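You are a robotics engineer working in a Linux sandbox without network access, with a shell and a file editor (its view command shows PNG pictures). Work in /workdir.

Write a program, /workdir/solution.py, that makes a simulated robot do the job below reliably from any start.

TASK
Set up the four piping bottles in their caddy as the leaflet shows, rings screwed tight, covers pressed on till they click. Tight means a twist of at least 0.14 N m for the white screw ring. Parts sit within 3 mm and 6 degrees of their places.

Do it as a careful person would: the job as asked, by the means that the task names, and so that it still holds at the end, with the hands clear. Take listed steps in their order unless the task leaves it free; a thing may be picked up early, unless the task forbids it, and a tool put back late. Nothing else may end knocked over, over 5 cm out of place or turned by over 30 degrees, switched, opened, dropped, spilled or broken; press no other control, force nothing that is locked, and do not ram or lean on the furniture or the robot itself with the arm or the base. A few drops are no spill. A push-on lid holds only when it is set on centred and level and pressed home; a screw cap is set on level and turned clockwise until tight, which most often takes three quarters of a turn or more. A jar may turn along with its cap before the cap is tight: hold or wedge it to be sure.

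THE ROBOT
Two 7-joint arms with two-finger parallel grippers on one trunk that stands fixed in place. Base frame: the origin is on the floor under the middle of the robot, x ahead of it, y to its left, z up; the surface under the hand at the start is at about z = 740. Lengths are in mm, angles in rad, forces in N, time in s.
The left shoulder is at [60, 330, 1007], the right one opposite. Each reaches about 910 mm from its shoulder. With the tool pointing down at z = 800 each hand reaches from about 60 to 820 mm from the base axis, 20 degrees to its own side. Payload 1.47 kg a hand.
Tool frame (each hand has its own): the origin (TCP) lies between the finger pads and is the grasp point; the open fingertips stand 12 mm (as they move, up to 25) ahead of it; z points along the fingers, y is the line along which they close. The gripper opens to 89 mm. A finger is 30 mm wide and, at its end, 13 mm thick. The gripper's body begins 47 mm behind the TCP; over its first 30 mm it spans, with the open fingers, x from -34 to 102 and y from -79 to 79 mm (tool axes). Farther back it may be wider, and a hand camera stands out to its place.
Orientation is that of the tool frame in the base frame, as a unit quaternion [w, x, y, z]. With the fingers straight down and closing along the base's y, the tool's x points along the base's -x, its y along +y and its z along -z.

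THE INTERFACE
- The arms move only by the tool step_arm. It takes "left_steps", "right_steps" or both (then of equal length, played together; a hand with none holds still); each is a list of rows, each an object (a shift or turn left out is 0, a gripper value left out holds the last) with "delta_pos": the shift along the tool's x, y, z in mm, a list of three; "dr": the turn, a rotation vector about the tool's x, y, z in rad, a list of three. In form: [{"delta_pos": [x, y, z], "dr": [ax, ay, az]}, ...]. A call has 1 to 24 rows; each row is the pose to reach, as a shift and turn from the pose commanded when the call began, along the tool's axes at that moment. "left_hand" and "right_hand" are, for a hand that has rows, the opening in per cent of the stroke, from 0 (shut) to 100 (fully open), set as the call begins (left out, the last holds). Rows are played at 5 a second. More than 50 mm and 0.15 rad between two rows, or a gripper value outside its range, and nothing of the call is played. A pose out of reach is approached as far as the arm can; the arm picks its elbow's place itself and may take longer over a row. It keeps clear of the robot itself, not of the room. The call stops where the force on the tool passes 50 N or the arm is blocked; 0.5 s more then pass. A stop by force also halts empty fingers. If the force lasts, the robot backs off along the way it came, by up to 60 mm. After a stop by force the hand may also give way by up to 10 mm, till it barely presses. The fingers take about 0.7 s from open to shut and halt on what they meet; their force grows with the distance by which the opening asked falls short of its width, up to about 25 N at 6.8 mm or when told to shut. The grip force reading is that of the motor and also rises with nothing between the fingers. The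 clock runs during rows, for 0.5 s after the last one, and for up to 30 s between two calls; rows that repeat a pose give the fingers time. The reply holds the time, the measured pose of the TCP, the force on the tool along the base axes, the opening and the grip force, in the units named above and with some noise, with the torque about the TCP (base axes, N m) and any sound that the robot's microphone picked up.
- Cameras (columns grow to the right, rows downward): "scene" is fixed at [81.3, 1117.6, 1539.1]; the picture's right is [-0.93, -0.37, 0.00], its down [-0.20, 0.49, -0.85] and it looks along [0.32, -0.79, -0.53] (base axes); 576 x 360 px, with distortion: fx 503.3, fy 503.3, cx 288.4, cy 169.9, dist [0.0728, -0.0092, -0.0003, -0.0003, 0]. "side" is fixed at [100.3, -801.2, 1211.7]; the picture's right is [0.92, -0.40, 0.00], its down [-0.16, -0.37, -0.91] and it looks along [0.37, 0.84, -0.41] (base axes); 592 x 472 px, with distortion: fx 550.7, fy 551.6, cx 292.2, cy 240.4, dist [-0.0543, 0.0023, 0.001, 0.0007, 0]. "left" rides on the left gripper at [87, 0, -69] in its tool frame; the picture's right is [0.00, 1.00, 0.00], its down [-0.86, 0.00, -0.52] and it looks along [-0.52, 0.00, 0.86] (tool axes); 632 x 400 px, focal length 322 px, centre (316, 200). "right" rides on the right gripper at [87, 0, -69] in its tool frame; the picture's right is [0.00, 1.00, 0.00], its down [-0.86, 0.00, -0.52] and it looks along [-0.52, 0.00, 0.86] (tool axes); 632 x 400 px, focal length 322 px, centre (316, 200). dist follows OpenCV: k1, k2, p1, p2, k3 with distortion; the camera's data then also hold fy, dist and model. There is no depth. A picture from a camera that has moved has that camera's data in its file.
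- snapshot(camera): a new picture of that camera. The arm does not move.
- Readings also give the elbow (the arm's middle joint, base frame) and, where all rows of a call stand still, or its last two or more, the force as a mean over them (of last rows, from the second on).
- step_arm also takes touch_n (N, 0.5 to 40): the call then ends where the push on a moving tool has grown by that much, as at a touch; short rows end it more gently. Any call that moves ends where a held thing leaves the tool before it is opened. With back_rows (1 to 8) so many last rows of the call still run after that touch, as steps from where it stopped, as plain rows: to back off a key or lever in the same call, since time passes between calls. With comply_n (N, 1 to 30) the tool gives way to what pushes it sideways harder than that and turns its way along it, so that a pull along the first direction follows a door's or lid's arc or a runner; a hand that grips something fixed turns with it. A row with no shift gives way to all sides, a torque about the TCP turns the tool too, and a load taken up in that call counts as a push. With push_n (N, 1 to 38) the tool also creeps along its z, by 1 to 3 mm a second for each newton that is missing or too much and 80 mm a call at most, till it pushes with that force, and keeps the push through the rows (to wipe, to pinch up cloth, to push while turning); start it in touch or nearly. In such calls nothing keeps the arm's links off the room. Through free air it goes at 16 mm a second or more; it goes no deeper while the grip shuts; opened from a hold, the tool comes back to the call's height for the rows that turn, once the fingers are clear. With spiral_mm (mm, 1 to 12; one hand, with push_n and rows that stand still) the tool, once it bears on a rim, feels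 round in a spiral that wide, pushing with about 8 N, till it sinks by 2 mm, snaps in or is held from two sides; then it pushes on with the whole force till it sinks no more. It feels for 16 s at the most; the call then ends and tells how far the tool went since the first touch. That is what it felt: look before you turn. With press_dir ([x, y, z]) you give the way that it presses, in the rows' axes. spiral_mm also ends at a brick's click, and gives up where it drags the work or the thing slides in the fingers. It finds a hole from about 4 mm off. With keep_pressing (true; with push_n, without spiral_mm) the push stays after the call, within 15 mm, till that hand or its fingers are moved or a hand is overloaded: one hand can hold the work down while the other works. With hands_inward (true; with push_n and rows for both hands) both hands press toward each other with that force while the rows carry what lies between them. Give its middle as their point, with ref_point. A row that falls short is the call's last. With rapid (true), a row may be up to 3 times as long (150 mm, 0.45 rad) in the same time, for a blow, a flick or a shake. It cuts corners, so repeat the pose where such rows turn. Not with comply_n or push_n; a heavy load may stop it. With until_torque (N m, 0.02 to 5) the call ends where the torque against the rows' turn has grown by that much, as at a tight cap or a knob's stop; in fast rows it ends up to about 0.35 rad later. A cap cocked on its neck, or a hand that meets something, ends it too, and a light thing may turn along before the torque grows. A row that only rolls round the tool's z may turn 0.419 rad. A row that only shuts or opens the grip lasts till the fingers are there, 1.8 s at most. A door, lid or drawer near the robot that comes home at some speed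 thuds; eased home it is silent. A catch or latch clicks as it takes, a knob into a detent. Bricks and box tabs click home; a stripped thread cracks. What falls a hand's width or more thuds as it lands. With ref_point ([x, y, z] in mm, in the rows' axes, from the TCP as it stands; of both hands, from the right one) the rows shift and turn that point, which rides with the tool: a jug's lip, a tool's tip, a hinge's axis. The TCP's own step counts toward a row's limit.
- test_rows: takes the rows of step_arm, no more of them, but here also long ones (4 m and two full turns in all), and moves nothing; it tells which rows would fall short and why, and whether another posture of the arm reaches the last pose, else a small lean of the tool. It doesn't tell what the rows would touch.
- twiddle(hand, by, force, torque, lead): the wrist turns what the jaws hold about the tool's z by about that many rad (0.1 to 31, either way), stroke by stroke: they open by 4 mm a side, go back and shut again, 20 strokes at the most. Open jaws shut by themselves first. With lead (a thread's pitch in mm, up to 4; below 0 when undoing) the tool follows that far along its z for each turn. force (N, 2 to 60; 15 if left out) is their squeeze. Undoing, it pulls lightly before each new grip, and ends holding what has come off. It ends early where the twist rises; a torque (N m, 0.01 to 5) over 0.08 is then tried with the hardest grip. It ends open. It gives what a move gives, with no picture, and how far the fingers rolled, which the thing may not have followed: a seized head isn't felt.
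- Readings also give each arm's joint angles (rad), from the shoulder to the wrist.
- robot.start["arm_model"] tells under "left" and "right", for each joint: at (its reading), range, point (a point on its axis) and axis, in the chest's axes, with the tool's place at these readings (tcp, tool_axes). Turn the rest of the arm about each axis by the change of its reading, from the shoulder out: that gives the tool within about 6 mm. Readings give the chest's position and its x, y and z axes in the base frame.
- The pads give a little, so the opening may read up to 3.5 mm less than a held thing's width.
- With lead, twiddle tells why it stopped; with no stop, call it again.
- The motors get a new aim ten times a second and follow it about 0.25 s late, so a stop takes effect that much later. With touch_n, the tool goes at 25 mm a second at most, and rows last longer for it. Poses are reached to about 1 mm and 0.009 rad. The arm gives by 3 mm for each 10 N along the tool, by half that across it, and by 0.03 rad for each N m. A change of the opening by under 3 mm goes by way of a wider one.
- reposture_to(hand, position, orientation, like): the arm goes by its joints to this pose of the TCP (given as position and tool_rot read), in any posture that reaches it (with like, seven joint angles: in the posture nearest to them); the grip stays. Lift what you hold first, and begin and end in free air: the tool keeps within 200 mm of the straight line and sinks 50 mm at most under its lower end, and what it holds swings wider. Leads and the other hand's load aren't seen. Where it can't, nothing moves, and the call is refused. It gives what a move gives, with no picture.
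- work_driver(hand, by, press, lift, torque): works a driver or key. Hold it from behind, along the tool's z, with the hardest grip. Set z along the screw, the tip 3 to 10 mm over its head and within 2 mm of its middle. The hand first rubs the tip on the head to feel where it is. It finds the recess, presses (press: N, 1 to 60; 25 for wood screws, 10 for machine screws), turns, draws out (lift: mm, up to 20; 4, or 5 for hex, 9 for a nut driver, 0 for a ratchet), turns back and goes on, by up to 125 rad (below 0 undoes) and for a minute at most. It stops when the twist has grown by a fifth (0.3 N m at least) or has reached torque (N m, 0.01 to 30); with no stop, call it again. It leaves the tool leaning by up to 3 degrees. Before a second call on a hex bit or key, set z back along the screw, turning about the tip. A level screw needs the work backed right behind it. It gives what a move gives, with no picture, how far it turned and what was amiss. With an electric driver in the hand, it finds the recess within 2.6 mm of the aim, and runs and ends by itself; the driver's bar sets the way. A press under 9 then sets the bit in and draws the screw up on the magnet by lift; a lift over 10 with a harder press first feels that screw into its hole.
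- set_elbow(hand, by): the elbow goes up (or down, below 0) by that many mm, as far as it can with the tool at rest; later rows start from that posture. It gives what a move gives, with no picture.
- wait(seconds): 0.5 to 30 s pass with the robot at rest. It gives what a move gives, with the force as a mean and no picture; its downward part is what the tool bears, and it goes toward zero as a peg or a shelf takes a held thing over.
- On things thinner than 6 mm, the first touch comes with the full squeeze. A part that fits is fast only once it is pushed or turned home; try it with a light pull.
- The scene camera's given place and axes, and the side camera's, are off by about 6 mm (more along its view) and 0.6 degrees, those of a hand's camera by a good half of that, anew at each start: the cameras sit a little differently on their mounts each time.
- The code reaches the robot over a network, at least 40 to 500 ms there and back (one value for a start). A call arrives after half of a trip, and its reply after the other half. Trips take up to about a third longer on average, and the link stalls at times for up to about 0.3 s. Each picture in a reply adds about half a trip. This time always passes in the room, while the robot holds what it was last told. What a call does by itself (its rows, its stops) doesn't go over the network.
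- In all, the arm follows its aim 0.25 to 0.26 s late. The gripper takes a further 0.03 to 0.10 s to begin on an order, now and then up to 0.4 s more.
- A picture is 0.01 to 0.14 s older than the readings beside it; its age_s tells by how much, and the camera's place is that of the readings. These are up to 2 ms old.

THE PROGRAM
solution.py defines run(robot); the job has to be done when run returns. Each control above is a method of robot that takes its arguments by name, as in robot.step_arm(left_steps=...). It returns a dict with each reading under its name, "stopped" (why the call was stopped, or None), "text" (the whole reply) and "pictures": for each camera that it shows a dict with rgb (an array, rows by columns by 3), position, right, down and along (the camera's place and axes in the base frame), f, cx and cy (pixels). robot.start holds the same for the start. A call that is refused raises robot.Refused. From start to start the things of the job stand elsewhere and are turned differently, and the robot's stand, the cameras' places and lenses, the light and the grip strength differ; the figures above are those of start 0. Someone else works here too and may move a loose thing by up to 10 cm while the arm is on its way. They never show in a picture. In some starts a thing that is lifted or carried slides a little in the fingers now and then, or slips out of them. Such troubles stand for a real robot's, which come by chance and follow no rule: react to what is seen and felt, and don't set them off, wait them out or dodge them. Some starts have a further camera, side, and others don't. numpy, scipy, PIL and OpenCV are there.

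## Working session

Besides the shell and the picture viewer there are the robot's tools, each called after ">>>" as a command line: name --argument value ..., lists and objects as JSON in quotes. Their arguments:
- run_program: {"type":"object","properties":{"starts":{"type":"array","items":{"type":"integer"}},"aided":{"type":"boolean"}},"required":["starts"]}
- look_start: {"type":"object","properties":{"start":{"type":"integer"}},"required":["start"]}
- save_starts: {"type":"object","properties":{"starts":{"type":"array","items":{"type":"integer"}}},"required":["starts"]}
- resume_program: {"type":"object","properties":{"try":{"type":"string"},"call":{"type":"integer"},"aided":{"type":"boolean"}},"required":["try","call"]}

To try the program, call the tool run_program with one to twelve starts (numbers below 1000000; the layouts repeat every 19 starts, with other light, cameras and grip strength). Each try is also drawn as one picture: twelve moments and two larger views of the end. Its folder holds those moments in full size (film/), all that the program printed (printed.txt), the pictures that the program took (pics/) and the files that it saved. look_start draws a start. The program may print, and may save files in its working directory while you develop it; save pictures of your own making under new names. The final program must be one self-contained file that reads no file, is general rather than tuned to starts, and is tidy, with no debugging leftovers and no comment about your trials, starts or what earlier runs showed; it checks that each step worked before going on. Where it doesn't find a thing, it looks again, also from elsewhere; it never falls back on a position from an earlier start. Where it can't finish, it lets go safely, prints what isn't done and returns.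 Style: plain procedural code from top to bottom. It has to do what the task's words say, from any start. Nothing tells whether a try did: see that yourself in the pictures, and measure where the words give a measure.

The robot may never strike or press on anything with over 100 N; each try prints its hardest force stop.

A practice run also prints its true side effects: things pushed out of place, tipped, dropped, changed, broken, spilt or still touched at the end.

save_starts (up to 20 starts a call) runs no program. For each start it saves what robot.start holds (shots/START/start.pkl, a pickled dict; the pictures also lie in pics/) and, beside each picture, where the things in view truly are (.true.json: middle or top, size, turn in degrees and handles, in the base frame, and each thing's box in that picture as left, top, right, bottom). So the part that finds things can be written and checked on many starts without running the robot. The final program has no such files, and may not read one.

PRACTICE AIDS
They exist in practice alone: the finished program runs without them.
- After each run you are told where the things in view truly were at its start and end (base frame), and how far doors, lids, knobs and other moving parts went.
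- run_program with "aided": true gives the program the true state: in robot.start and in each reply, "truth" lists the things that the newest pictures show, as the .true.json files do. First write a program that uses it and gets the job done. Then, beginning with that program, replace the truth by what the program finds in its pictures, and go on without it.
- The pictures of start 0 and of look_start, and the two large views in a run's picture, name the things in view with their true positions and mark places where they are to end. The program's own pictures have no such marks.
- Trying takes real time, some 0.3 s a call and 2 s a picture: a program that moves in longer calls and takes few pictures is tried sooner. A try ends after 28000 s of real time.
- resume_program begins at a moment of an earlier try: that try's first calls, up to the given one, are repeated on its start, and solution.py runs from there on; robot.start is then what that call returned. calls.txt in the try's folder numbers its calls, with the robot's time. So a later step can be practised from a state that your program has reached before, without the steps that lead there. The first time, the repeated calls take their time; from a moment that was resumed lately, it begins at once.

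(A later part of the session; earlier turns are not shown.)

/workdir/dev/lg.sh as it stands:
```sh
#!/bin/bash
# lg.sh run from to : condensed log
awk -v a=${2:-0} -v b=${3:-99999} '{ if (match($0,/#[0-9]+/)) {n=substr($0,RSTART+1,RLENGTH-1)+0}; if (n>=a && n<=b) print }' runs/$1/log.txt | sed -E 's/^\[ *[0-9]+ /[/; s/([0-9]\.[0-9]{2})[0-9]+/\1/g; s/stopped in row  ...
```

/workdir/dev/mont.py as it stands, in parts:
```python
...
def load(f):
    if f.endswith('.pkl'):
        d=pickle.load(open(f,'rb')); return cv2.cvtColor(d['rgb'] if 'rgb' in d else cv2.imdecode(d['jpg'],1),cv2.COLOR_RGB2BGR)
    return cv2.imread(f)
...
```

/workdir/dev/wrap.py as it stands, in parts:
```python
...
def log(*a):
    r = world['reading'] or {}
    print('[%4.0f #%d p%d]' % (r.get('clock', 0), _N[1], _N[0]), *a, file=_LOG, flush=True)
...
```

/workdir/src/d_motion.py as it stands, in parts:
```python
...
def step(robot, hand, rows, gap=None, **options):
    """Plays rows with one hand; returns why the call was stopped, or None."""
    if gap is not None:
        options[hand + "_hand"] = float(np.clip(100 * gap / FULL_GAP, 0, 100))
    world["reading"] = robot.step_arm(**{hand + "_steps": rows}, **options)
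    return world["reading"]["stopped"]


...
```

>>> run_program --starts '[69,57]'

```text
start 69: the program ran to its end; ended at 338 s after 104 calls; force stops 0; side effects: none; picture: runs/018_start69/film.png
truly, at the start (base frame, mm): bottle caddy middle [400.0, 75.0, 761.0], turned -90.0 degrees; toffee bottle middle [657.0, 283.0, 798.0], turned 68.0 degrees; steel star nozzle middle [661.0, 109.0, 756.0], turned 58.0 degrees; chocolate bottle middle [504.0, 312.0, 798.0], turned -51.0 degrees; steel star nozzle middle [764.0, -242.0, 756.0], turned -66.0 degrees; raspberry bottle middle [537.0, 136.0, 798.0], turned 64.0 degrees; steel star nozzle middle [532.0, -99.0, 748.0], turned 6.0 degrees; pistachio bottle middle [569.0, 218.0, 798.0], turned -158.0 degrees; steel star nozzle middle [473.0, 92.0, 756.0], turned -18.0 degrees; white screw ring middle [379.0, -278.0, 753.0], turned 22.0 degrees; orange tip cover middle [585.0, -76.0, 757.0], turned -127.0 degrees; white screw ring middle [504.0, 1.0, 749.0], turned -12.0 degrees; brown tip cover middle [430.0, -171.0, 761.0], turned 30.0 degrees; white screw ring middle [325.0, 1.0, 749.0], turned 42.0 degrees; pink tip cover middle [475.0, -379.0, 757.0], turned -120.0 degrees; white screw ring middle [479.0, -68.0, 749.0], turned 21.0 degrees
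truly, at the end (base frame, mm): bottle caddy middle [400.0, 75.0, 761.0], turned -90.0 degrees; toffee bottle middle [657.0, 283.0, 798.0], turned 68.0 degrees; steel star nozzle middle [661.0, 109.0, 756.0], turned 58.0 degrees; chocolate bottle middle [504.0, 312.0, 798.0], turned -51.0 degrees; steel star nozzle middle [764.0, -242.0, 756.0], turned -66.0 degrees; raspberry bottle middle [537.0, 136.0, 798.0], turned 64.0 degrees; steel star nozzle middle [532.0, -99.0, 748.0], turned 6.0 degrees; pistachio bottle middle [569.0, 218.0, 798.0], turned -158.0 degrees; steel star nozzle middle [473.0, 92.0, 756.0], turned -18.0 degrees; white screw ring middle [379.0, -278.0, 753.0], turned 22.0 degrees; orange tip cover middle [585.0, -76.0, 757.0], turned -127.0 degrees; white screw ring middle [504.0, 1.0, 749.0], turned -12.0 degrees; brown tip cover middle [430.0, -171.0, 761.0], turned 30.0 degrees; white screw ring middle [325.0, 1.0, 749.0], turned 42.0 degrees; pink tip cover middle [475.0, -379.0, 757.0], turned -120.0 degrees; white screw ring middle [479.0, -68.0, 749.0], turned 21.0 degrees

start 57: the program ran to its end; ended at 356 s after 100 calls; force stops 0; side effects: none; picture: runs/018_start57/film.png
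truly, at the start (base frame, mm): bottle caddy middle [404.0, 111.0, 761.0], turned 89.0 degrees; toffee bottle middle [638.0, -55.0, 798.0], turned -138.0 degrees; steel star nozzle middle [665.0, -273.0, 748.0], turned -171.0 degrees; chocolate bottle middle [418.0, 433.0, 798.0], turned -113.0 degrees; steel star nozzle middle [438.0, -309.0, 760.0], turned 25.0 degrees; raspberry bottle middle [642.0, 140.0, 798.0], turned 156.0 degrees; steel star nozzle middle [325.0, -17.0, 756.0], turned 9.0 degrees; pistachio bottle middle [350.0, 327.0, 798.0], turned 94.0 degrees; steel star nozzle middle [567.0, 22.0, 756.0], turned 61.0 degrees; white screw ring middle [362.0, -95.0, 749.0], turned 80.0 degrees; orange tip cover middle [439.0, -90.0, 757.0], turned -10.0 degrees; white screw ring middle [486.0, -18.0, 749.0], turned -172.0 degrees; brown tip cover middle [665.0, -188.0, 757.0], turned -26.0 degrees; white screw ring middle [447.0, -377.0, 749.0], turned -179.0 degrees; pink tip cover middle [592.0, -378.0, 757.0], turned -92.0 degrees; white screw ring middle [569.0, -77.0, 749.0], turned -115.0 degrees
truly, at the end (base frame, mm): bottle caddy middle [404.0, 111.0, 761.0], turned 89.0 degrees; toffee bottle middle [638.0, -55.0, 798.0], turned -138.0 degrees; steel star nozzle middle [665.0, -273.0, 748.0], turned -171.0 degrees; chocolate bottle middle [418.0, 433.0, 798.0], turned -113.0 degrees; steel star nozzle middle [438.0, -309.0, 760.0], turned 25.0 degrees; raspberry bottle middle [642.0, 140.0, 798.0], turned 156.0 degrees; steel star nozzle middle [325.0, -17.0, 756.0], turned 9.0 degrees; pistachio bottle middle [350.0, 327.0, 798.0], turned 94.0 degrees; steel star nozzle middle [567.0, 22.0, 756.0], turned 61.0 degrees; white screw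 ring middle [362.0, -95.0, 749.0], turned 80.0 degrees; orange tip cover middle [439.0, -90.0, 757.0], turned -10.0 degrees; white screw ring middle [486.0, -18.0, 749.0], turned -172.0 degrees; brown tip cover middle [665.0, -188.0, 757.0], turned -26.0 degrees; white screw ring middle [447.0, -377.0, 749.0], turned -179.0 degrees; pink tip cover middle [592.0, -378.0, 757.0], turned -92.0 degrees; white screw ring middle [569.0, -77.0, 749.0], turned -115.0 degrees
```

```bash
cd /workdir; for r in 69 57; do grep trav runs/018_start$r/log.txt | awk '{for(i=1;i<=NF;i++) if($i=="J3") printf "%s/%s ",$(i+1),$(i+3)}'; echo; grep -v trav runs/018_start$r/log.txt | sed -E 's/^\[[^]]*\]//; s/ +/ /g; s/, /,/g' | cut -c1-230 | head -24; done
```

```text
0.64/2 -0.04/1 -0.01/1 -0.30/2 -0.60/1 -0.57/3 0.55/4 0.12/2 0.78/4 -0.14/1 -0.11/2 -0.60/2 0.58/7 0.73/1 -1.51/2 0.26/5 0.24/1 -0.48/5 0.29/5 -0.04/4 0.37/4 0.16/2 -0.06/2 -0.28/2 0.93/5 -0.24/1 0.40/1 0.24/5 0.17/3 -0.45/1 0.72/5 0.39/1 0.64/1 -0.34/3 0.34/3 -0.59/4 -0.01/1 0.62/2 -0.41/3 -0.04/3 -0.27/1 -0.68/2 0.64/3 -0.07/3 0.46/1 0.44/4 0.79/5 -0.42/2 -0.12/6 0.20/4 0.11/2 0.18/2 0.27/2 -0.61/2 0.25/4 0.17/4 -0.47/3 -0.17/2 1.22/1 -0.67/1 
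 rep left [1.3,-0.33,-0.82,1.95,-0.24,1.42,-2.6] -> [0.35,-0.22,-0.02,1.96,-0.0,1.39,-2.81] dt 1.9 real 1.7 [ 0.3 -0.1 0.4] None
 rep right [-0.94,0.51,1.31,1.7,-0.51,1.33,-2.68] -> [-0.05,0.2,0.18,1.72,-0.04,1.22,-3.0] dt 2.2 real 2.0 [0.5 0.5 0.5] None
 rep right [0.3,-0.25,0.64,2.28,0.41,0.84,-0.78] -> [0.96,-0.2,0.01,2.3,0.2,0.79,-0.63] dt 1.6 real 1.5 [-0.2 0.1 -0.3] None
 rep right [1.36,-0.74,-0.6,2.56,-0.13,1.1,-1.11] -> [0.65,-0.59,-0.01,2.56,0.32,1.14,-1.5] dt 1.7 real 1.6 [-0.4 0.1 -0.3] None
 rep right [0.3,-0.89,-0.57,2.28,-0.43,1.66,-2.07] -> [-0.4,-0.69,-0.17,2.31,-0.11,1.52,-2.47] dt 1.6 real 2.2 [-0.4 0.4 -0.5] None
 rep right [0.08,0.04,0.55,1.95,-0.02,1.16,-2.18] -> [0.08,0.04,0.54,1.95,-0.02,1.15,-2.18] dt 1.4 real 1.7 [ 0.2 -0.7 0. ] None
 rep right [0.1,-0.39,0.78,2.26,0.28,1.17,1.02] -> [0.95,-0.26,0.03,2.27,-0.0,1.14,1.26] dt 1.9 real 2.5 [ 0.3 -0.5 0. ] None
 rep right [0.39,-0.94,-0.6,2.27,-0.48,1.7,-2.0] -> [-0.42,-0.7,-0.15,2.31,-0.1,1.52,-2.47] dt 1.9 real 2.2 [-0.3 0.1 -0.1] None
 rep right [-0.13,0.12,0.58,1.92,0.22,0.95,-1.05] -> [0.03,0.11,0.42,1.92,0.25,0.96,-1.07] dt 1.3 real 1.8 [-0.4 0.1 0.3] None
 rep right [0.1,-0.51,0.73,2.34,0.36,1.22,1.98] -> [0.9,-0.37,0.04,2.35,0.02,1.15,2.28] dt 1.8 real 1.5 [-0.1 0. -0.2] None
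 rep right [1.74,-0.94,-1.52,1.65,-0.65,1.65,-1.84] -> [-0.44,0.23,0.13,1.69,0.17,1.46,-2.47] dt 3.4 real 3.0 [0.2 0.3 0.2] None
 rep right [0.26,-0.14,0.93,2.14,-0.14,0.89,-2.19] -> [1.05,-0.08,0.16,2.14,-0.27,0.91,-2.09] dt 2.0 real 1.6 [0.4 0. 0.2] None
 rep left [0.44,0.01,0.72,2.04,-0.27,0.89,-2.24] -> [0.44,0.01,0.72,2.04,-0.27,0.89,-2.25] dt 1.8 real 1.4 [0.2 0.4 0. ] None
 rep left [0.3,0.18,0.64,1.81,-0.11,1.18,-1.17] -> [0.67,0.15,0.23,1.81,-0.03,1.18,-1.23] dt 1.4 real 1.0 [ 0. -0.2 -0.1] None
 rep left [0.34,-0.92,-0.59,2.29,-0.46,1.67,-2.03] -> [-0.38,-0.7,-0.19,2.32,-0.11,1.52,-2.46] dt 1.7 real 1.5 [ 0.2 -0.2 0.4] None
 rep left [-0.29,-0.21,0.62,2.15,0.32,1.42,0.59] -> [0.5,-0.17,-0.11,2.15,0.2,1.38,0.7] dt 1.8 real 2.4 [ 0.5 -0.1 -0.2] None
 rep left [0.75,-1.18,-0.68,2.24,-0.66,1.91,-1.74] -> [-0.42,-0.7,-0.16,2.31,-0.1,1.53,-2.48] dt 2.3 real 1.9 [ 0. 0.4 -0.4] None
 rep left [-0.33,-1.03,0.64,2.61,0.53,1.47,-1.41] -> [0.55,-0.79,0.01,2.65,-0.0,1.28,-0.84] dt 1.9 real 1.7 [0.1 0.2 0.1] None
 rep left [0.1,0.04,0.79,1.96,0.26,1.25,-1.97] -> [0.52,0.03,0.36,1.96,0.28,1.26,-1.99] dt 1.4 real 1.2 [0.2 0. 0.1] None
 rep left [0.4,-0.95,-0.61,2.27,-0.48,1.71,-2.0] -> [-0.39,-0.7,-0.18,2.31,-0.11,1.53,-2.47] dt 1.8 real 1.7 [ 0.9 -0.1 -0.5] None
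 rep left [-0.5,0.21,1.22,1.89,-0.48,1.34,2.12] -> [0.71,0.08,-0.08,1.9,-0.3,1.28,1.97] dt 2.5 real 3.4 [0.1 0. 0.5] None
 rep left [0.97,-1.33,-0.67,2.21,-0.76,2.06,-1.57] -> [-0.45,-0.69,-0.13,2.3,-0.09,1.53,-2.49] dt 2.5 real 2.3 [ 0. 0.4 -0.1] None
 ===== end real 312 cpu 1
-0.08/3 -0.11/1 0.03/1 -0.56/1 0.30/3 -0.36/3 0.50/2 0.01/1 -0.13/3 -0.28/3 -0.44/1 -0.67/2 1.40/1 -0.26/1 -0.02/0 0.58/1 0.18/1 -0.45/3 -0.21/5 -0.43/5 0.46/2 -0.17/3 0.17/1 -0.41/1 1.48/8 -0.57/5 -0.04/1 0.09/2 -0.80/4 -0.41/0 0.53/1 0.25/1 0.06/2 0.37/1 -0.39/1 -0.65/3 1.01/2 -0.46/2 -0.52/4 -0.45/4 -0.79/1 -0.46/1 0.25/3 -0.20/2 -0.33/1 -0.13/2 -0.48/1 -0.64/3 0.07/4 0.30/4 0.32/3 0.33/1 0.27/4 -0.61/1 1.41/2 -0.33/5 0.40/2 -0.50/1 -0.18/4 -0.68/2 
 rep left [1.21,-0.62,-0.7,2.19,-0.39,1.46,-2.49] -> [0.74,-0.48,-0.37,2.21,-0.17,1.39,-2.7] dt 1.5 real 1.4 [ 0.1 0. -0.3] None
 rep right [0.82,-0.63,-0.56,2.46,-0.07,1.41,-2.15] -> [0.23,-0.52,-0.09,2.46,0.18,1.43,-2.42] dt 1.8 real 1.8 [0.5 0.1 0.2] None
 rep right [0.98,-1.33,-0.67,2.2,-0.76,2.07,-1.56] -> [-0.43,-0.69,-0.15,2.3,-0.09,1.53,-2.48] dt 2.8 real 2.5 [ 0.3 -0.1 0.2] None
 rep right [-1.22,-0.73,1.4,1.94,0.73,1.4,0.9] -> [0.34,-0.0,0.19,1.99,0.0,1.16,1.45] dt 3.1 real 2.6 [ 0.1 -0.1 -0.4] None
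 rep right [0.58,0.48,0.58,1.44,-0.26,1.31,-0.93] -> [0.98,0.42,0.05,1.44,-0.02,1.29,-1.08] dt 1.8 real 1.6 [-0.2 0. -0.1] None
 rep right [-0.78,-0.87,1.48,1.79,0.86,1.51,1.0] -> [1.23,0.13,-0.07,1.85,0.01,1.17,1.58] dt 3.3 real 3.1 [-0.6 -0.3 -0.5] None
 rep right [0.66,0.22,-0.57,1.84,0.03,0.83,0.28] -> [0.14,0.19,-0.02,1.84,-0.12,0.84,0.39] dt 1.8 real 1.1 [ 0.1 -0.1 0.3] None
 rep right [0.1,-0.63,-0.8,2.38,-0.16,1.34,1.31] -> [-0.83,-0.41,-0.04,2.37,0.24,1.35,0.9] dt 2.2 real 2.1 [-0.1 -0.3 0. ] None
 rep left [0.11,0.13,0.53,1.86,-0.07,1.18,0.9] -> [0.4,0.11,0.22,1.86,-0.03,1.17,0.87] dt 1.6 real 1.3 [-0.1 0.2 0.3] None
 rep left [0.52,-1.02,-0.65,2.26,-0.55,1.76,-1.92] -> [-0.4,-0.7,-0.18,2.3,-0.11,1.52,-2.48] dt 2.3 real 1.9 [-0.1 -0.5 0.2] None
 rep left [-0.55,-1.24,1.01,2.43,0.76,1.41,0.63] -> [0.86,-0.48,0.02,2.48,-0.32,1.14,1.59] dt 2.8 real 3.4 [-0.3 0. -0.3] None
 rep left [1.07,0.0,-0.52,1.99,0.0,1.14,-1.95] -> [1.07,0.0,-0.52,1.99,0.0,1.14,-1.95] dt 1.9 real 1.6 [-0.2 -0.2 0.1] None
 rep left [0.52,-0.55,-0.79,2.3,-0.36,1.57,0.13] -> [-0.38,-0.36,-0.05,2.32,-0.08,1.48,-0.2] dt 2.3 real 2.0 [-0.4 -0.3 0.1] None
 rep left [0.51,-1.02,-0.64,2.27,-0.54,1.75,-1.92] -> [-0.37,-0.71,-0.19,2.32,-0.12,1.52,-2.46] dt 2.2 real 1.7 [ 0.3 0.1 -0.5] None
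 rep left [0.42,-0.95,-0.61,2.26,-0.49,1.71,-1.99] -> [-0.45,-0.7,-0.13,2.31,-0.09,1.52,-2.49] dt 2.2 real 2.0 [-0.2 -0.2 -0.7] None
 rep left [-0.7,-0.87,1.4,1.85,0.86,1.51,1.15] -> [1.25,0.06,-0.1,1.92,0.01,1.17,1.75] dt 3.3 real 3.1 [ 0.6 -0.4 -0.5] None
 rep left [0.74,0.44,-0.5,1.51,0.52,1.18,1.73] -> [0.36,0.39,-0.02,1.52,0.31,1.12,1.85] dt 1.7 real 1.6 [ 0. 0.3 -0.1] None
 rep left [0.71,-1.14,-0.68,2.24,-0.65,1.87,-1.78] -> [-0.45,-0.69,-0.14,2.3,-0.09,1.52,-2.5] dt 2.5 real 2.3 [ 0.1 -0.4 -0.3] None
 ===== end real 325 cpu 1
```

```bash
cd /workdir; for r in 58 60 62 63 66 69 70; do echo "== $r"; dev/lg.sh 017_start$r | grep "press\|height cover\|seated cover" | sed -E 's/ p[0-9]+\]//; s/real.*//' | tr '\n' ';' | cut -c1-1000; echo; done
```

```text
== 58
[#912 press left 9.4 [-4.1, -0.9, 17.4] True;[#915 seated cover [-0.1 -0.1 -1.3] 0.84;[#945 press left 10.6 [-1.3, -2.6, 12.9] False;[#948 seated cover [-0.1 0.2 0.8] 0.76;[#948 ===== press raspberry ;[#956 press left 22.1 [-0.2, -0.6, 1.4] False;[#959 height cover [ 0.2 0.2 110.1] 0.75;[#985 press left 6.7 [-0.8, -2.6, 9.8] True;[#988 seated cover [ 0. 0.5 -1. ] 0.84;[#1014 press left 4.8 [-2.0, -2.8, 9.3] True;[#1017 seated cover [-0. 0.2 0. ] 0.83;

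== 60
[#693 press left 8.3 [-1.9, -3.8, 13.8] True;[#696 seated cover [-0.1 0.3 -0.1] 0.79;[#722 press left 8.0 [-1.3, -2.6, 11.3] True;[#725 seated cover [-0.1 0.7 0. ] 0.77;[#753 press left 10.4 [-3.3, -3.1, 13.2] False;[#756 seated cover [-0.1 0.2 -0.5] 0.66;[#756 ===== press raspberry ;[#767 press left 23.3 [-1.1, 0.9, 3.6] False;[#770 height cover [ -0.2 -0.3 109.6] 0.70;[#804 press left 10.2 [-3.2, -3.9, 13.1] False;[#807 seated cover [ 0. -0.3 -0.1] 0.79;[#807 ===== press pistachio ;[#814 press left 23.1 [-1.5, 0.8, 2.9] False;[#817 height cover [ 0.1 -0.2 109.8] 0.79;

== 62
[#561 press left 9.7 [-1.3, -3.0, 13.6] True;[#564 seated cover [-0.2 0.1 -1.2] 0.83;[#592 press left 8.8 [-3.0, -1.8, 14.9] True;[#595 seated cover [-0.1 0.1 -1. ] 0.84;[#622 press left 10.3 [-4.5, -2.9, 16.6] False;[#625 seated cover [ 0.1 0.4 -0.3] 0.77;[#625 ===== press raspberry ;[#635 press left 22.4 [0.0, -0.7, 1.3] False;[#638 height cover [ -0.2 0.3 109.6] 0.79;[#665 press left 10.0 [-5.9, -0.7, 17.1] True;[#668 seated cover [ 0.1 0.5 -0.9] 0.83;

== 63
[#654 press left 9.0 [-0.4, -3.2, 14.7] True;[#657 seated cover [-0.1 0.3 -1.2] 0.84;[#686 press left 8.6 [-2.2, -3.3, 14.2] True;[#689 seated cover [-0.1 0.5 -1.7] 0.73;[#713 press left 8.4 [-1.7, -2.4, 16.6] True;[#716 seated cover [-0. 0.1 -0.7] 0.85;[#741 press left 9.6 [-5.9, -3.2, 19.6] True;[#744 seated cover [ 0.2 0.5 -1.1] 0.84;

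== 66
[#717 press left 10.2 [-7.1, 2.5, 21.7] False;[#720 seated cover [-0.1 -0. -1.1] 0.83;[#720 ===== press toffee ;[#726 press left 22.1 [-1.4, 0.2, 1.0] False;[#729 height cover [ 0. -0.3 109.3] 0.82;[#761 press left 9.3 [-3.7, -6.4, 17.6] True;[#764 seated cover [-0.1 0.2 -0.6] 0.83;[#792 press left 10.1 [-4.2, -3.9, 19.7] True;[#795 seated cover [-0.1 0.3 -0.1] 0.76;[#825 press left 10.8 [-5.1, -4.4, 17.0] False;[#828 seated cover [-0. 0.2 1.3] 0.83;[#828 ===== press pistachio ;[#833 press left 21.9 [-1.5, -0.6, 1.8] False;[#836 height cover [ 0.2 0.1 110.2] 0.82;

== 69
[#586 press left 10.2 [-4.4, 2.1, 17.7] False;[#589 seated cover [-0.1 -0.1 -1.4] 0.84;[#589 ===== press toffee ;[#595 press left 22.3 [-1.0, -0.1, 1.7] False;[#598 height cover [ 0.1 -0.2 108.3] 0.83;[#628 press left 10.4 [-3.3, -5.1, 19.7] True;[#631 seated cover [-0.1 0.5 0.9] 0.82;[#657 press left 10.7 [-5.4, -4.9, 21.4] True;[#660 seated cover [-0.1 0.2 -0. ] 0.76;[#806 press left 9.0 [-2.1, 4.9, 15.2] True;[#809 seated cover [-0.1 0.1 -0.6] 0.82;

== 70
[#618 press left 9.9 [-2.7, -4.5, 11.9] False;[#621 seated cover [-0.1 -0.1 -1.3] 0.83;[#621 ===== press toffee ;[#631 press left 22.3 [-0.4, 0.7, 1.9] False;[#634 height cover [ 0. -0.4 109.9] 0.82;[#663 press left 9.6 [-3.1, -4.3, 13.1] False;[#666 seated cover [-0.1 -0.1 -1.2] 0.84;[#666 ===== press chocolate ;[#673 press left 22.5 [-1.3, 0.0, 2.1] False;[#676 height cover [ 0.1 -0.2 108.8] 0.75;[#706 press left 7.2 [-2.9, -2.9, 12.3] True;[#709 seated cover [-0.1 0.1 -0.9] 0.77;[#739 press left 7.4 [-3.2, -3.0, 15.4] True;[#742 seated cover [-0. 0.1 -0.9] 0.83;
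```

```bash
cd /workdir; W=190 dev/lg.sh 017_start65 283 407 | grep -v "=====" | head -48
```

```text
[#283 p78] seated nozzle [-0.1 -0. -0.5] 0.61
[#289 p81] round [ 380.9 -162.9 748.2] [cUra0.75(410,-280,761), nL0.52(381,-162,747)]
[#289 p81] plan (left, array([ 377.6, -168.1, 766.2, 60.1, 0. ]), 55.7, 31.7, False, room 7.5)
[#293 p81] lower left left -0.3 None [0.4, 0.0, -0.1]
[#294 p82] hover nL0.52(381,-162,747) shift [ 1.2 -0.2 -0. ] match 0.51
[#297 p82] lower left left 2.6 TOUCH [-0.9, 1.1, 0.9]
[#299 p82] closed 16.8 27.8 [ 1. -4. 9.8] [-4.0, 1.7, 15.5]
[#309 p85] round [ 599.3 -456. 748.4] [cUch0.73(539,-429,756), rU0.66(702,-396,749), rU0.71(558,-353,753), nL0.52(599,-456,749)]
[#309 p85] plan (right, array([ 606.2, -452.5, 772.1, 206.5, -25.8]), 43.5, 19.5, False, room 7.1)
[#313 p85] lower right left 0.8 None [0.2, 0.0, -0.2]
[#314 p86] hover nL0.52(599,-456,749) shift [ 1. 0.8 -0. ] match 0.59
[#321 p86] lower right left 0.3 None [-0.3, -0.5, 0.0]
[#322 p86] lower right left 4.3 TOUCH [-0.5, 1.3, 0.8]
[#330 p86] closed 0.2 17.6 [-1.3 -0.1 0.7] [-0.1, -0.5, 0.1]
[#339 p89] round [ 381. -162. 747.3] [cUra0.75(410,-280,761), nU0.25(366,-192,758), nL0.57(393,-168,748)]
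[#339 p89] plan (left, array([ 397.8, -170.4, 769.9, 147.9, -13.8]), 33.5, 19.5, False, room 4.7)
[#343 p89] lower left left -0.6 None [-0.1, -0.3, -0.1]
[#344 p90] hover nL0.57(393,-168,748) shift [ 1. 0.2 -0. ] match 0.57
[#346 p90] lower left left 1.6 TOUCH [-0.1, 0.0, 0.8]
[#348 p90] closed 0.0 22.9 [ 1.7 -2.9 7.2] [0.5, -0.7, 0.6]
[#358 p93] round [ 598.9 -456.1 748.6] [cUch0.72(539,-429,756), rU0.67(702,-396,749), rU0.72(558,-353,753), nL0.45(587,-467,748)]
[#358 p93] plan (right, array([ 591.6, -459.8, 771.8, 236.1, -25.8]), 43.5, 19.5, False, room 5.4)
[#362 p93] lower right left -0.1 None [-0.2, -0.3, 0.2]
[#363 p94] hover nL0.45(587,-467,748) shift [0.8 1. 0. ] match 0.51
[#370 p94] lower right left -0.2 None [1.0, -0.2, 0.1]
[#371 p94] lower right left 5.5 TOUCH [-0.3, 1.4, 1.2]
[#373 p94] closed 0.0 22.4 [1.5 1.5 5.2] [1.7, 2.5, 7.2]
[#382 p97] round [ 393.4 -167.7 747.9] [cUra0.75(411,-280,760), rU0.63(503,-98,748), nL0.43(399,-158,748)]
[#382 p97] plan (left, array([ 390.5, -168.2, 770.4, 50.1, -25.8]), 39.7, 31.7, False, room 2.0)
[#386 p97] lower left left 0.8 None [1.2, -1.0, 0.1]
[#387 p98] hover nL0.43(399,-158,748) shift [-0.2 0.2 0.1] match 0.52
[#389 p98] lower left left 28.1 TOUCH [-0.6, -0.5, 0.1]
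[#397 p101] round [ 587. -466.6 748.5] [cUch0.74(539,-430,756), rU0.68(558,-353,753), nL0.50(583,-465,749)]
[#397 p101] plan (right, array([ 586.7, -461.1, 770.9, 230.7, -13.8]), 27.5, 19.5, False, room 6.1)
[#401 p101] lower right left 0.2 None [-1.5, 0.2, 0.4]
[#402 p102] hover nL0.50(583,-465,749) shift [ 1. 0.9 -0. ] match 0.57
[#404 p102] lower right left 2.5 TOUCH [1.0, 0.6, 0.5]
[#406 p102] closed 19.2 27.5 [ 0. -0. 0.6] [0.9, -0.8, 3.8]
[#407 p102] Traceback (most recent call last):
 File "solution.py", line 1529, in run
 (_MAIN or _run)(robot)
 ~~~~~~~~~~~~~~~^^^^^^^
 File "solution.py", line 1466, in run
 undone = do_job(robot)
 File "solution.py", line 1455, in do_job
 set_up(robot, kind, flavour)
 ~~~~~~^^^^^^^^^^^^^^^^^^^^^^
 File "solution.py", line 1348, in set_up
```

```bash
cd /workdir; f() { echo "== $1"; W=150 dev/lg.sh 017_start$1 $2 $3 | grep "plan\|closed\|lower.*TOUCH\|spread\|put down\|grip\|hover.*None" | sed -E 's/ p[0-9]+\]//; s/array//; s/, /,/g'; }; f 63 294 430; f 69 660 775; f 71 564 596; f 60 379 445;  f 70 311 375; f 58 494 523; f 57 879 911
```

```text
== 63
[#300 plan (right,([ 370.9,-602.2,771.9,-108.4,0. ]),55.7,31.7,False,room 5.5)
[#308 lower right left 7.0 TOUCH [-0.4,0.2,0.9]
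[#312 closed 22.5 21.9 [ 1.9 -1.5 6.2] [-4.0,2.0,12.5]
[#321 plan (right,([ 384.7,-596.6,773.3,-106.7,-13.8]),39.7,31.7,False,room 4.2)
[#328 lower right left 3.3 TOUCH [-0.1,-0.2,-0.1]
[#335 plan (right,([ 384.7,-596.5,774.4,-107.5,-13.8]),39.7,31.7,False,room 5.1)
[#343 lower right left 1.8 TOUCH [0.1,0.0,0.3]
[#345 closed 10.6 22.3 [ 2. -0.7 5.4] [-1.1,0.8,9.9]
[#366 plan (right,([ 392.5,-614.2,769.8,160.8,0. ]),27.5,19.5,True,room 1.0)
[#375 lower right left 20.6 TOUCH [-0.3,0.7,0.5]
[#377 spread 14.0 [-0.2,-0.6,-0.8] [ 391.8 -613.3 791.7]
[#378 spread 28.1 [-0.5,0.8,-0.4] [ 391.9 -613.3 791.7]
[#379 spread 36.1 [0.3,-0.3,0.6] [ 391.9 -613.3 791.7]
[#380 spread 43.8 [-0.1,-0.2,-0.1] [ 391.9 -613.3 791.7]
[#381 spread 28.0 [-0.4,0.3,0.8] [ 391.9 -613.3 791.8]
[#382 lower right left 6.0 TOUCH [0.0,-0.4,0.2]
[#384 closed 21.6 21.6 [-0. -0.6 -0.1] [0.6,-0.4,-0.4]
[#387 grip 0.61 [-16.3 -0.3 22.6] was [-17.5 -0.1 23.5] axis [97. 0.4 24.2] was [98.4 0.4 17.7]
[#388 put down [ 349.1 -149.7 778.4 -2.6 0.1] False
[#393 lower right left 6.0 TOUCH [0.7,0.2,0.8]
[#404 plan (left,([ 343.8,-148.8,770. ,356.6,-13.8]),43.5,19.5,False,room 30.0)
[#413 lower left left 2.5 TOUCH [0.4,0.3,0.3]
[#415 closed 18.7 21.7 [ 0.1 -0.2 0.4] [0.3,-0.1,1.3]
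[#418 grip 0.61 [-16.7 -0.5 22. ] was [-15.9 -0.1 21.3] axis [100. -0.2 -0.9] was [100. 0.6 -1.3]
[#419 put down [505.3 94.1 772.1 73. 67. ] False
[#423 lower left left 7.0 TOUCH [-0.5,0.1,1.4]
== 69
[#716 plan (right,([ 603. ,-464.6,770.2,-182.6,0. ]),41.3,33.3,False,room 2.9)
[#726 lower right left 4.9 TOUCH [-0.6,0.2,-0.4]
[#729 closed 33.5 27.8 [0.3 0.1 0.5] [-0.4,-1.0,-0.5]
[#732 grip 0.48 [ -8.6 -16.6 21.7] was [ -7.3 -16.6 21.8] axis [ -0.4 100. 0. ] was [ 0.5 100. 0.7]
[#733 put down [ 416.8 -222.3 778. -18.3 -0. ] False
[#738 lower right left 10.5 TOUCH [-0.1,-0.3,-0.3]
[#749 plan (right,([ 428.8,-211.3,775.1,251.2,-25.8]),48.0,24.0,False,room 11.4)
[#757 lower right left 2.0 TOUCH [-1.0,-0.3,1.8]
[#759 closed 24.1 27.9 [0.9 0.4 0.4] [1.4,0.4,4.6]
[#762 grip 0.62 [-20.3 0.7 27.9] was [-20.4 -0. 28.3] axis [ 90.2 0. -43.1] was [ 90.4 0.2 -42.8]
[#763 put down [ 426.2 -216.4 774.4 -83.5 64.5] False
[#767 lower right left 12.4 TOUCH [-0.9,-0.3,1.7]
== 71
[#570 plan (right,([ 453.3,-368.9,773.7,99.2,-13.8]),43.5,19.5,False,room 3.9)
[#577 lower right left -0.5 TOUCH [0.9,-0.9,1.0]
[#579 closed 18.9 27.8 [ 0.2 -1. 0.2] [0.7,-2.2,1.7]
[#582 grip 0.55 [-17.1 -0.3 23.6] was [-16.7 -0. 24.5] axis [ 99.4 0.8 -10.7] was [ 99.1 0.1 -13.5]
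[#583 put down [432.5 -93.1 772.2 -68.2 67. ] right hand would fall short: row 8,9,10 (row 8: joint 7 at its end (1 is at the shoulder); short
[#584 put down [409.6 -42.1 772.2 -61.2 67. ] right hand would fall short: row 8,9,10 (row 8: joint 7 at its end (1 is at the shoulder); short
[#585 put down [ 392.9 -282.9 772.2 -24.5 67. ] False
[#590 lower right left 11.8 TOUCH [0.2,0.2,0.3]
== 60
[#385 plan (right,([ 484.9,-470.6,769.7,162.1,0. ]),33.5,19.5,False,room 9.0)
[#394 lower right left 1.0 TOUCH [-0.4,1.8,0.3]
[#396 closed 18.5 28.7 [ 0.2 0.4 -0.4] [-0.6,0.4,0.1]
[#399 grip 0.64 [16.5 0.4 14. ] was [17.1 -0. 12.3] axis [-99.2 -0.1 12.5] was [-97.8 0.1 20.7]
[#400 put down [450.8 224.9 769. 20.5 0. ] right hand would fall short: row 7,8,9,10 (row 7: joint 7 at its end (1 is at the shoulder); short
[#401 put down [425.8 224.9 769. 22.3 0. ] right hand would fall short: row 7,8,9,10 (row 7: joint 7 at its end (1 is at the shoulder); short
[#402 put down [375.8 -50.3 769. 7.3 0. ] right hand would fall short: row 10 (row 10: the arm would meet the robots body; short by 75.0 mm and 
[#403 put down [ 400.7 -100.4 769. -0.3 0. ] False
[#408 lower right left 8.6 TOUCH [0.5,0.6,0.3]
[#419 plan (right,([ 403.8,-102. ,770.6,178.8,-13.8]),43.5,19.5,False,room 30.0)
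[#427 lower right left 2.3 TOUCH [0.3,0.7,1.3]
[#430 closed 21.8 27.7 [-0.1 -0.2 0.3] [-0.1,0.8,-0.4]
[#433 grip 0.52 [-16.1 0.1 20.4] was [-16. -0.1 21.5] axis [100. -0.2 3. ] was [99.9 0.9 -5.1]
[#434 put down [383.3 -92.2 771.4 -64.1 67. ] False
[#439 lower right left 6.7 TOUCH [-0.1,0.2,0.0]
== 70
[#318 plan (right,([589. ,-25.7,769. ,104.6,-13.8]),43.5,19.5,False,room 26.1)
[#327 lower right left 3.5 TOUCH [-0.1,-0.4,0.5]
[#329 closed 21.9 24.6 [ 0.2 -0.1 0.2] [-0.7,0.4,0.5]
[#332 grip 0.55 [-14.9 -1.3 21.6] was [-16.1 0.1 22.6] axis [100. 1.8 -1.3] was [99.7 -0.7 -8.3]
[#333 put down [ 501.2 -245.1 770.3 -89.7 67. ] False
[#338 lower right left 17.0 TOUCH [-0.7,-0.6,0.9]
[#349 plan (right,([ 504.2,-203. ,773. ,264.3,-13.8]),43.5,19.5,False,room 30.0)
[#358 lower right left 3.6 TOUCH [0.9,0.4,0.4]
[#361 closed 21.5 23.7 [0.1 0.2 0. ] [-1.0,-0.1,-0.7]
[#364 grip 0.59 [-16.6 -0.1 21.8] was [-16. -0. 22.4] axis [100. 0.2 0.5] was [99.9 0. -3.4]
[#365 put down [ 500.2 -244.9 772.1 -89.7 67. ] False
[#369 lower right left 14.4 TOUCH [0.1,0.2,1.3]
== 58
[#500 plan (right,([ 490.3,-290.9,773.9,238.2,-13.8]),43.5,19.5,False,room 30.0)
[#507 lower right left 2.6 TOUCH [-1.1,0.2,0.8]
[#509 closed 18.9 28.1 [-0.2 0. 0.5] [-0.3,0.0,-0.5]
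[#512 grip 0.51 [-21.3 -0.3 19.5] was [-15.9 0. 22. ] axis [99.7 1.9 7.7] was [99.9 -0. -5.4]
[#513 put down [583.4 135.3 776.4 -60.2 67. ] False
[#517 lower right left 6.5 TOUCH [-0.4,0.4,0.6]
== 57
[#885 plan (right,([ 666.9,-269.3,770.1,240.6,-13.8]),27.5,19.5,False,room 7.9)
[#893 lower right left 3.8 TOUCH [0.9,0.4,-0.5]
[#896 closed 18.2 24.8 [-0.1 0.5 0.5] [0.6,0.2,0.2]
[#899 grip 0.54 [-17.5 0.4 23.8] was [-15.8 -0. 23.5] axis [100. -0.8 -0.5] was [99.8 0.2 -5.5]
[#900 put down [ 469.9 -232.3 773.7 -19.3 67. ] False
[#905 lower right left 10.5 TOUCH [0.8,0.3,0.4]
```

```bash
cd /workdir; grep -h "heard" runs/017_start{58,60,70}/moves.txt | grep -v thud | sed -E 's/step_arm //; s/gap [0-9.]+//' | cut -c1-170 | head -12; awk '{n=substr($1,2)+0; if(n>=615&&n<=620) print}' runs/017_start70/moves.txt | cut -c1-250
```

```text
#912 p207 [ 1958] left [484.2 247.9 893.3] F [-4.1, -0.9, 17.4]  {'touch_n': 26} ['heard: snap']
#955 p216 [ 2038] left [460.1 176.4 916.4] F [-1.5, 0.5, 0.3]  {'touch_n': 4.0} ['heard: snap', 'stopped in row 18 (left hand): the force on the tool changed by as muc']
#985 p223 [ 2097] right [439.4 103.7 891.6] F [-0.8, -2.6, 9.8]  {'touch_n': 26} ['heard: snap']
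#1014 p230 [ 2149] right [419.3  32.  889.5] F [-2.0, -2.8, 9.3]  {'touch_n': 26} ['heard: snap']
#693 p177 [ 1753] right [418.9  94.  892.5] F [-1.9, -3.8, 13.8]  {'touch_n': 26} ['heard: snap']
#722 p184 [ 1805] right [494.   93.4 893.3] F [-1.3, -2.6, 11.3]  {'touch_n': 26} ['heard: snap']
#752 p191 [ 1855] right [566.8  93.  895.1] F [-0.8, -0.2, 1.1]  {'touch_n': 3.5} ['heard: snap', 'stopped in row 14 (right hand): the force on the tool changed by as mu'
#803 p200 [ 1947] right [641.5  89.3 895.4] F [0.1, 0.7, 0.1]  {'touch_n': 3.5} ['heard: snap', 'stops so far: 1, the hardest at 51 N', 'stopped in row 14 (right hand): t
#617 p148 [ 1585] right [415.2 206.1 892.3] F [-0.1, -0.7, -0.5]  {'touch_n': 3.5} ['heard: snap', 'stopped in row 14 (right hand): the force on the tool changed by as mu
#662 p157 [ 1668] right [422.  131.3 894.6] F [-0.6, 0.5, -1.1]  {'touch_n': 3.5} ['heard: snap', 'stopped in row 14 (right hand): the force on the tool changed by as mu'
#706 p166 [ 1750] right [428.7  56.6 890.8] F [-2.9, -2.9, 12.3]  {'touch_n': 26} ['heard: snap']
#739 p173 [ 1809] right [433.2 -17.8 890.9] F [-3.2, -3.0, 15.4]  {'touch_n': 26} ['heard: snap']
#615 p148 [ 1580] step_arm right [415.5 205.9 929.2] F [0.6, 0.3, 0.3] gap 24.2 {} []
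#616 p148 [ 1581] step_arm right [415.9 206.2 927.8] F [0.4, 0.2, -0.6] gap 24.2 {} []
#617 p148 [ 1585] step_arm right [415.2 206.1 892.3] F [-0.1, -0.7, -0.5] gap 24.2 {'touch_n': 3.5} ['heard: snap', 'stopped in row 14 (right hand): the force on the tool changed by as mu']
#618 p148 [ 1588] step_arm right [415.8 206.5 892.3] F [-2.7, -4.5, 11.9] gap 24.2 {'touch_n': 26} []
#619 p148 [ 1590] step_arm right [415.8 206.4 892.3] F [-0.1, 0.7, 0.0] gap 33.7 {'right_hand': 38.24521934758155} []
#620 p148 [ 1592] step_arm right [415.4 205.5 952.9] F [-0.7, 0.2, 0.2] gap 33.7 {} []
```

```bash
cd /workdir; cat > /tmp/t22.py <<'EOF'
import pickle,glob,re,numpy as np
from scipy.spatial.transform import Rotation as R
np.set_printoptions(precision=0,suppress=True,linewidth=200)
s=pickle.load(open(sorted(glob.glob('shots/*/start.pkl'))[0],'rb'))
def fk(h,q):
    m=s['arm_model'][h]; p=np.array(m['tcp']); A=np.array(m['tool_axes']).T
    for j in range(6,-1,-1):
        r=R.from_rotvec(np.array(m['axis'][j])*(q[j]-m['at'][j])); c=np.array(m['point'][j]); p=c+r.apply(p-c); A=r.as_matrix()@A
    return p,A
out=[]
for f in glob.glob('runs/018*/log.txt'):
    for l in open(f):
        m=re.search(r'rep (\w+) (\[.*?\]) -> (\[.*?\])',l)
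        if m:
            h,a,b=m[1],np.array(eval(m[2])),np.array(eval(m[3]))
            P=np.array([fk(h,a+(b-a)*t)[0] for t in np.linspace(0,1,21)]); P-=np.linspace(P[0],P[-1],21)
            out.append((abs(a[2]),P[:,2].min(),P[:,2].max(),np.hypot(*P[:,:2].T).max()))
for o in sorted(out)[::-1][:14]: print('%.2f sink %.0f rise %.0f side %.0f'%o)
W=[pickle.load(open(sorted(glob.glob('runs/017_start%d/w*.pk'%r))[0],'rb')) for r in (57,58,60,62,63,65,66,69,70,71)]
for w in W:
    c=w['clutter']; t=c[c[:,2]>740+150]
    print(len(c),len(t),c[:,2].max()-740, t[:,0].min() if len(t) else '', t[np.argsort(t[:,0])[:1]] if len(t) else '', (t[t[:,0]<650][:,1].min(),t[t[:,0]<650][:,1].max()) if len(t[t[:,0]<650]) else '')
EOF
python3 /tmp/t22.py
```

```text
1.52 sink 0 rise 220 side 67
1.48 sink 0 rise 193 side 51
1.40 sink 0 rise 171 side 47
1.40 sink 0 rise 109 side 24
1.31 sink -41 rise 0 side 11
1.22 sink -19 rise 0 side 2
1.01 sink 0 rise 69 side 36
0.93 sink 0 rise 6 side 0
0.82 sink 0 rise 14 side 4
0.80 sink 0 rise 18 side 5
0.79 sink 0 rise 15 side 3
0.79 sink -1 rise 0 side 0
0.78 sink 0 rise 13 side 2
0.73 sink 0 rise 13 side 3
15089 0 122.0   
14316 0 120.0   
14219 0 118.0   
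12463 0 118.0   
13677 0 128.0   
14644 0 126.0   
13044 0 122.0   
13628 0 118.0   
13520 0 108.0   
15141 31 160.0 706.0 [[ 706. -164.  894.]] 
```

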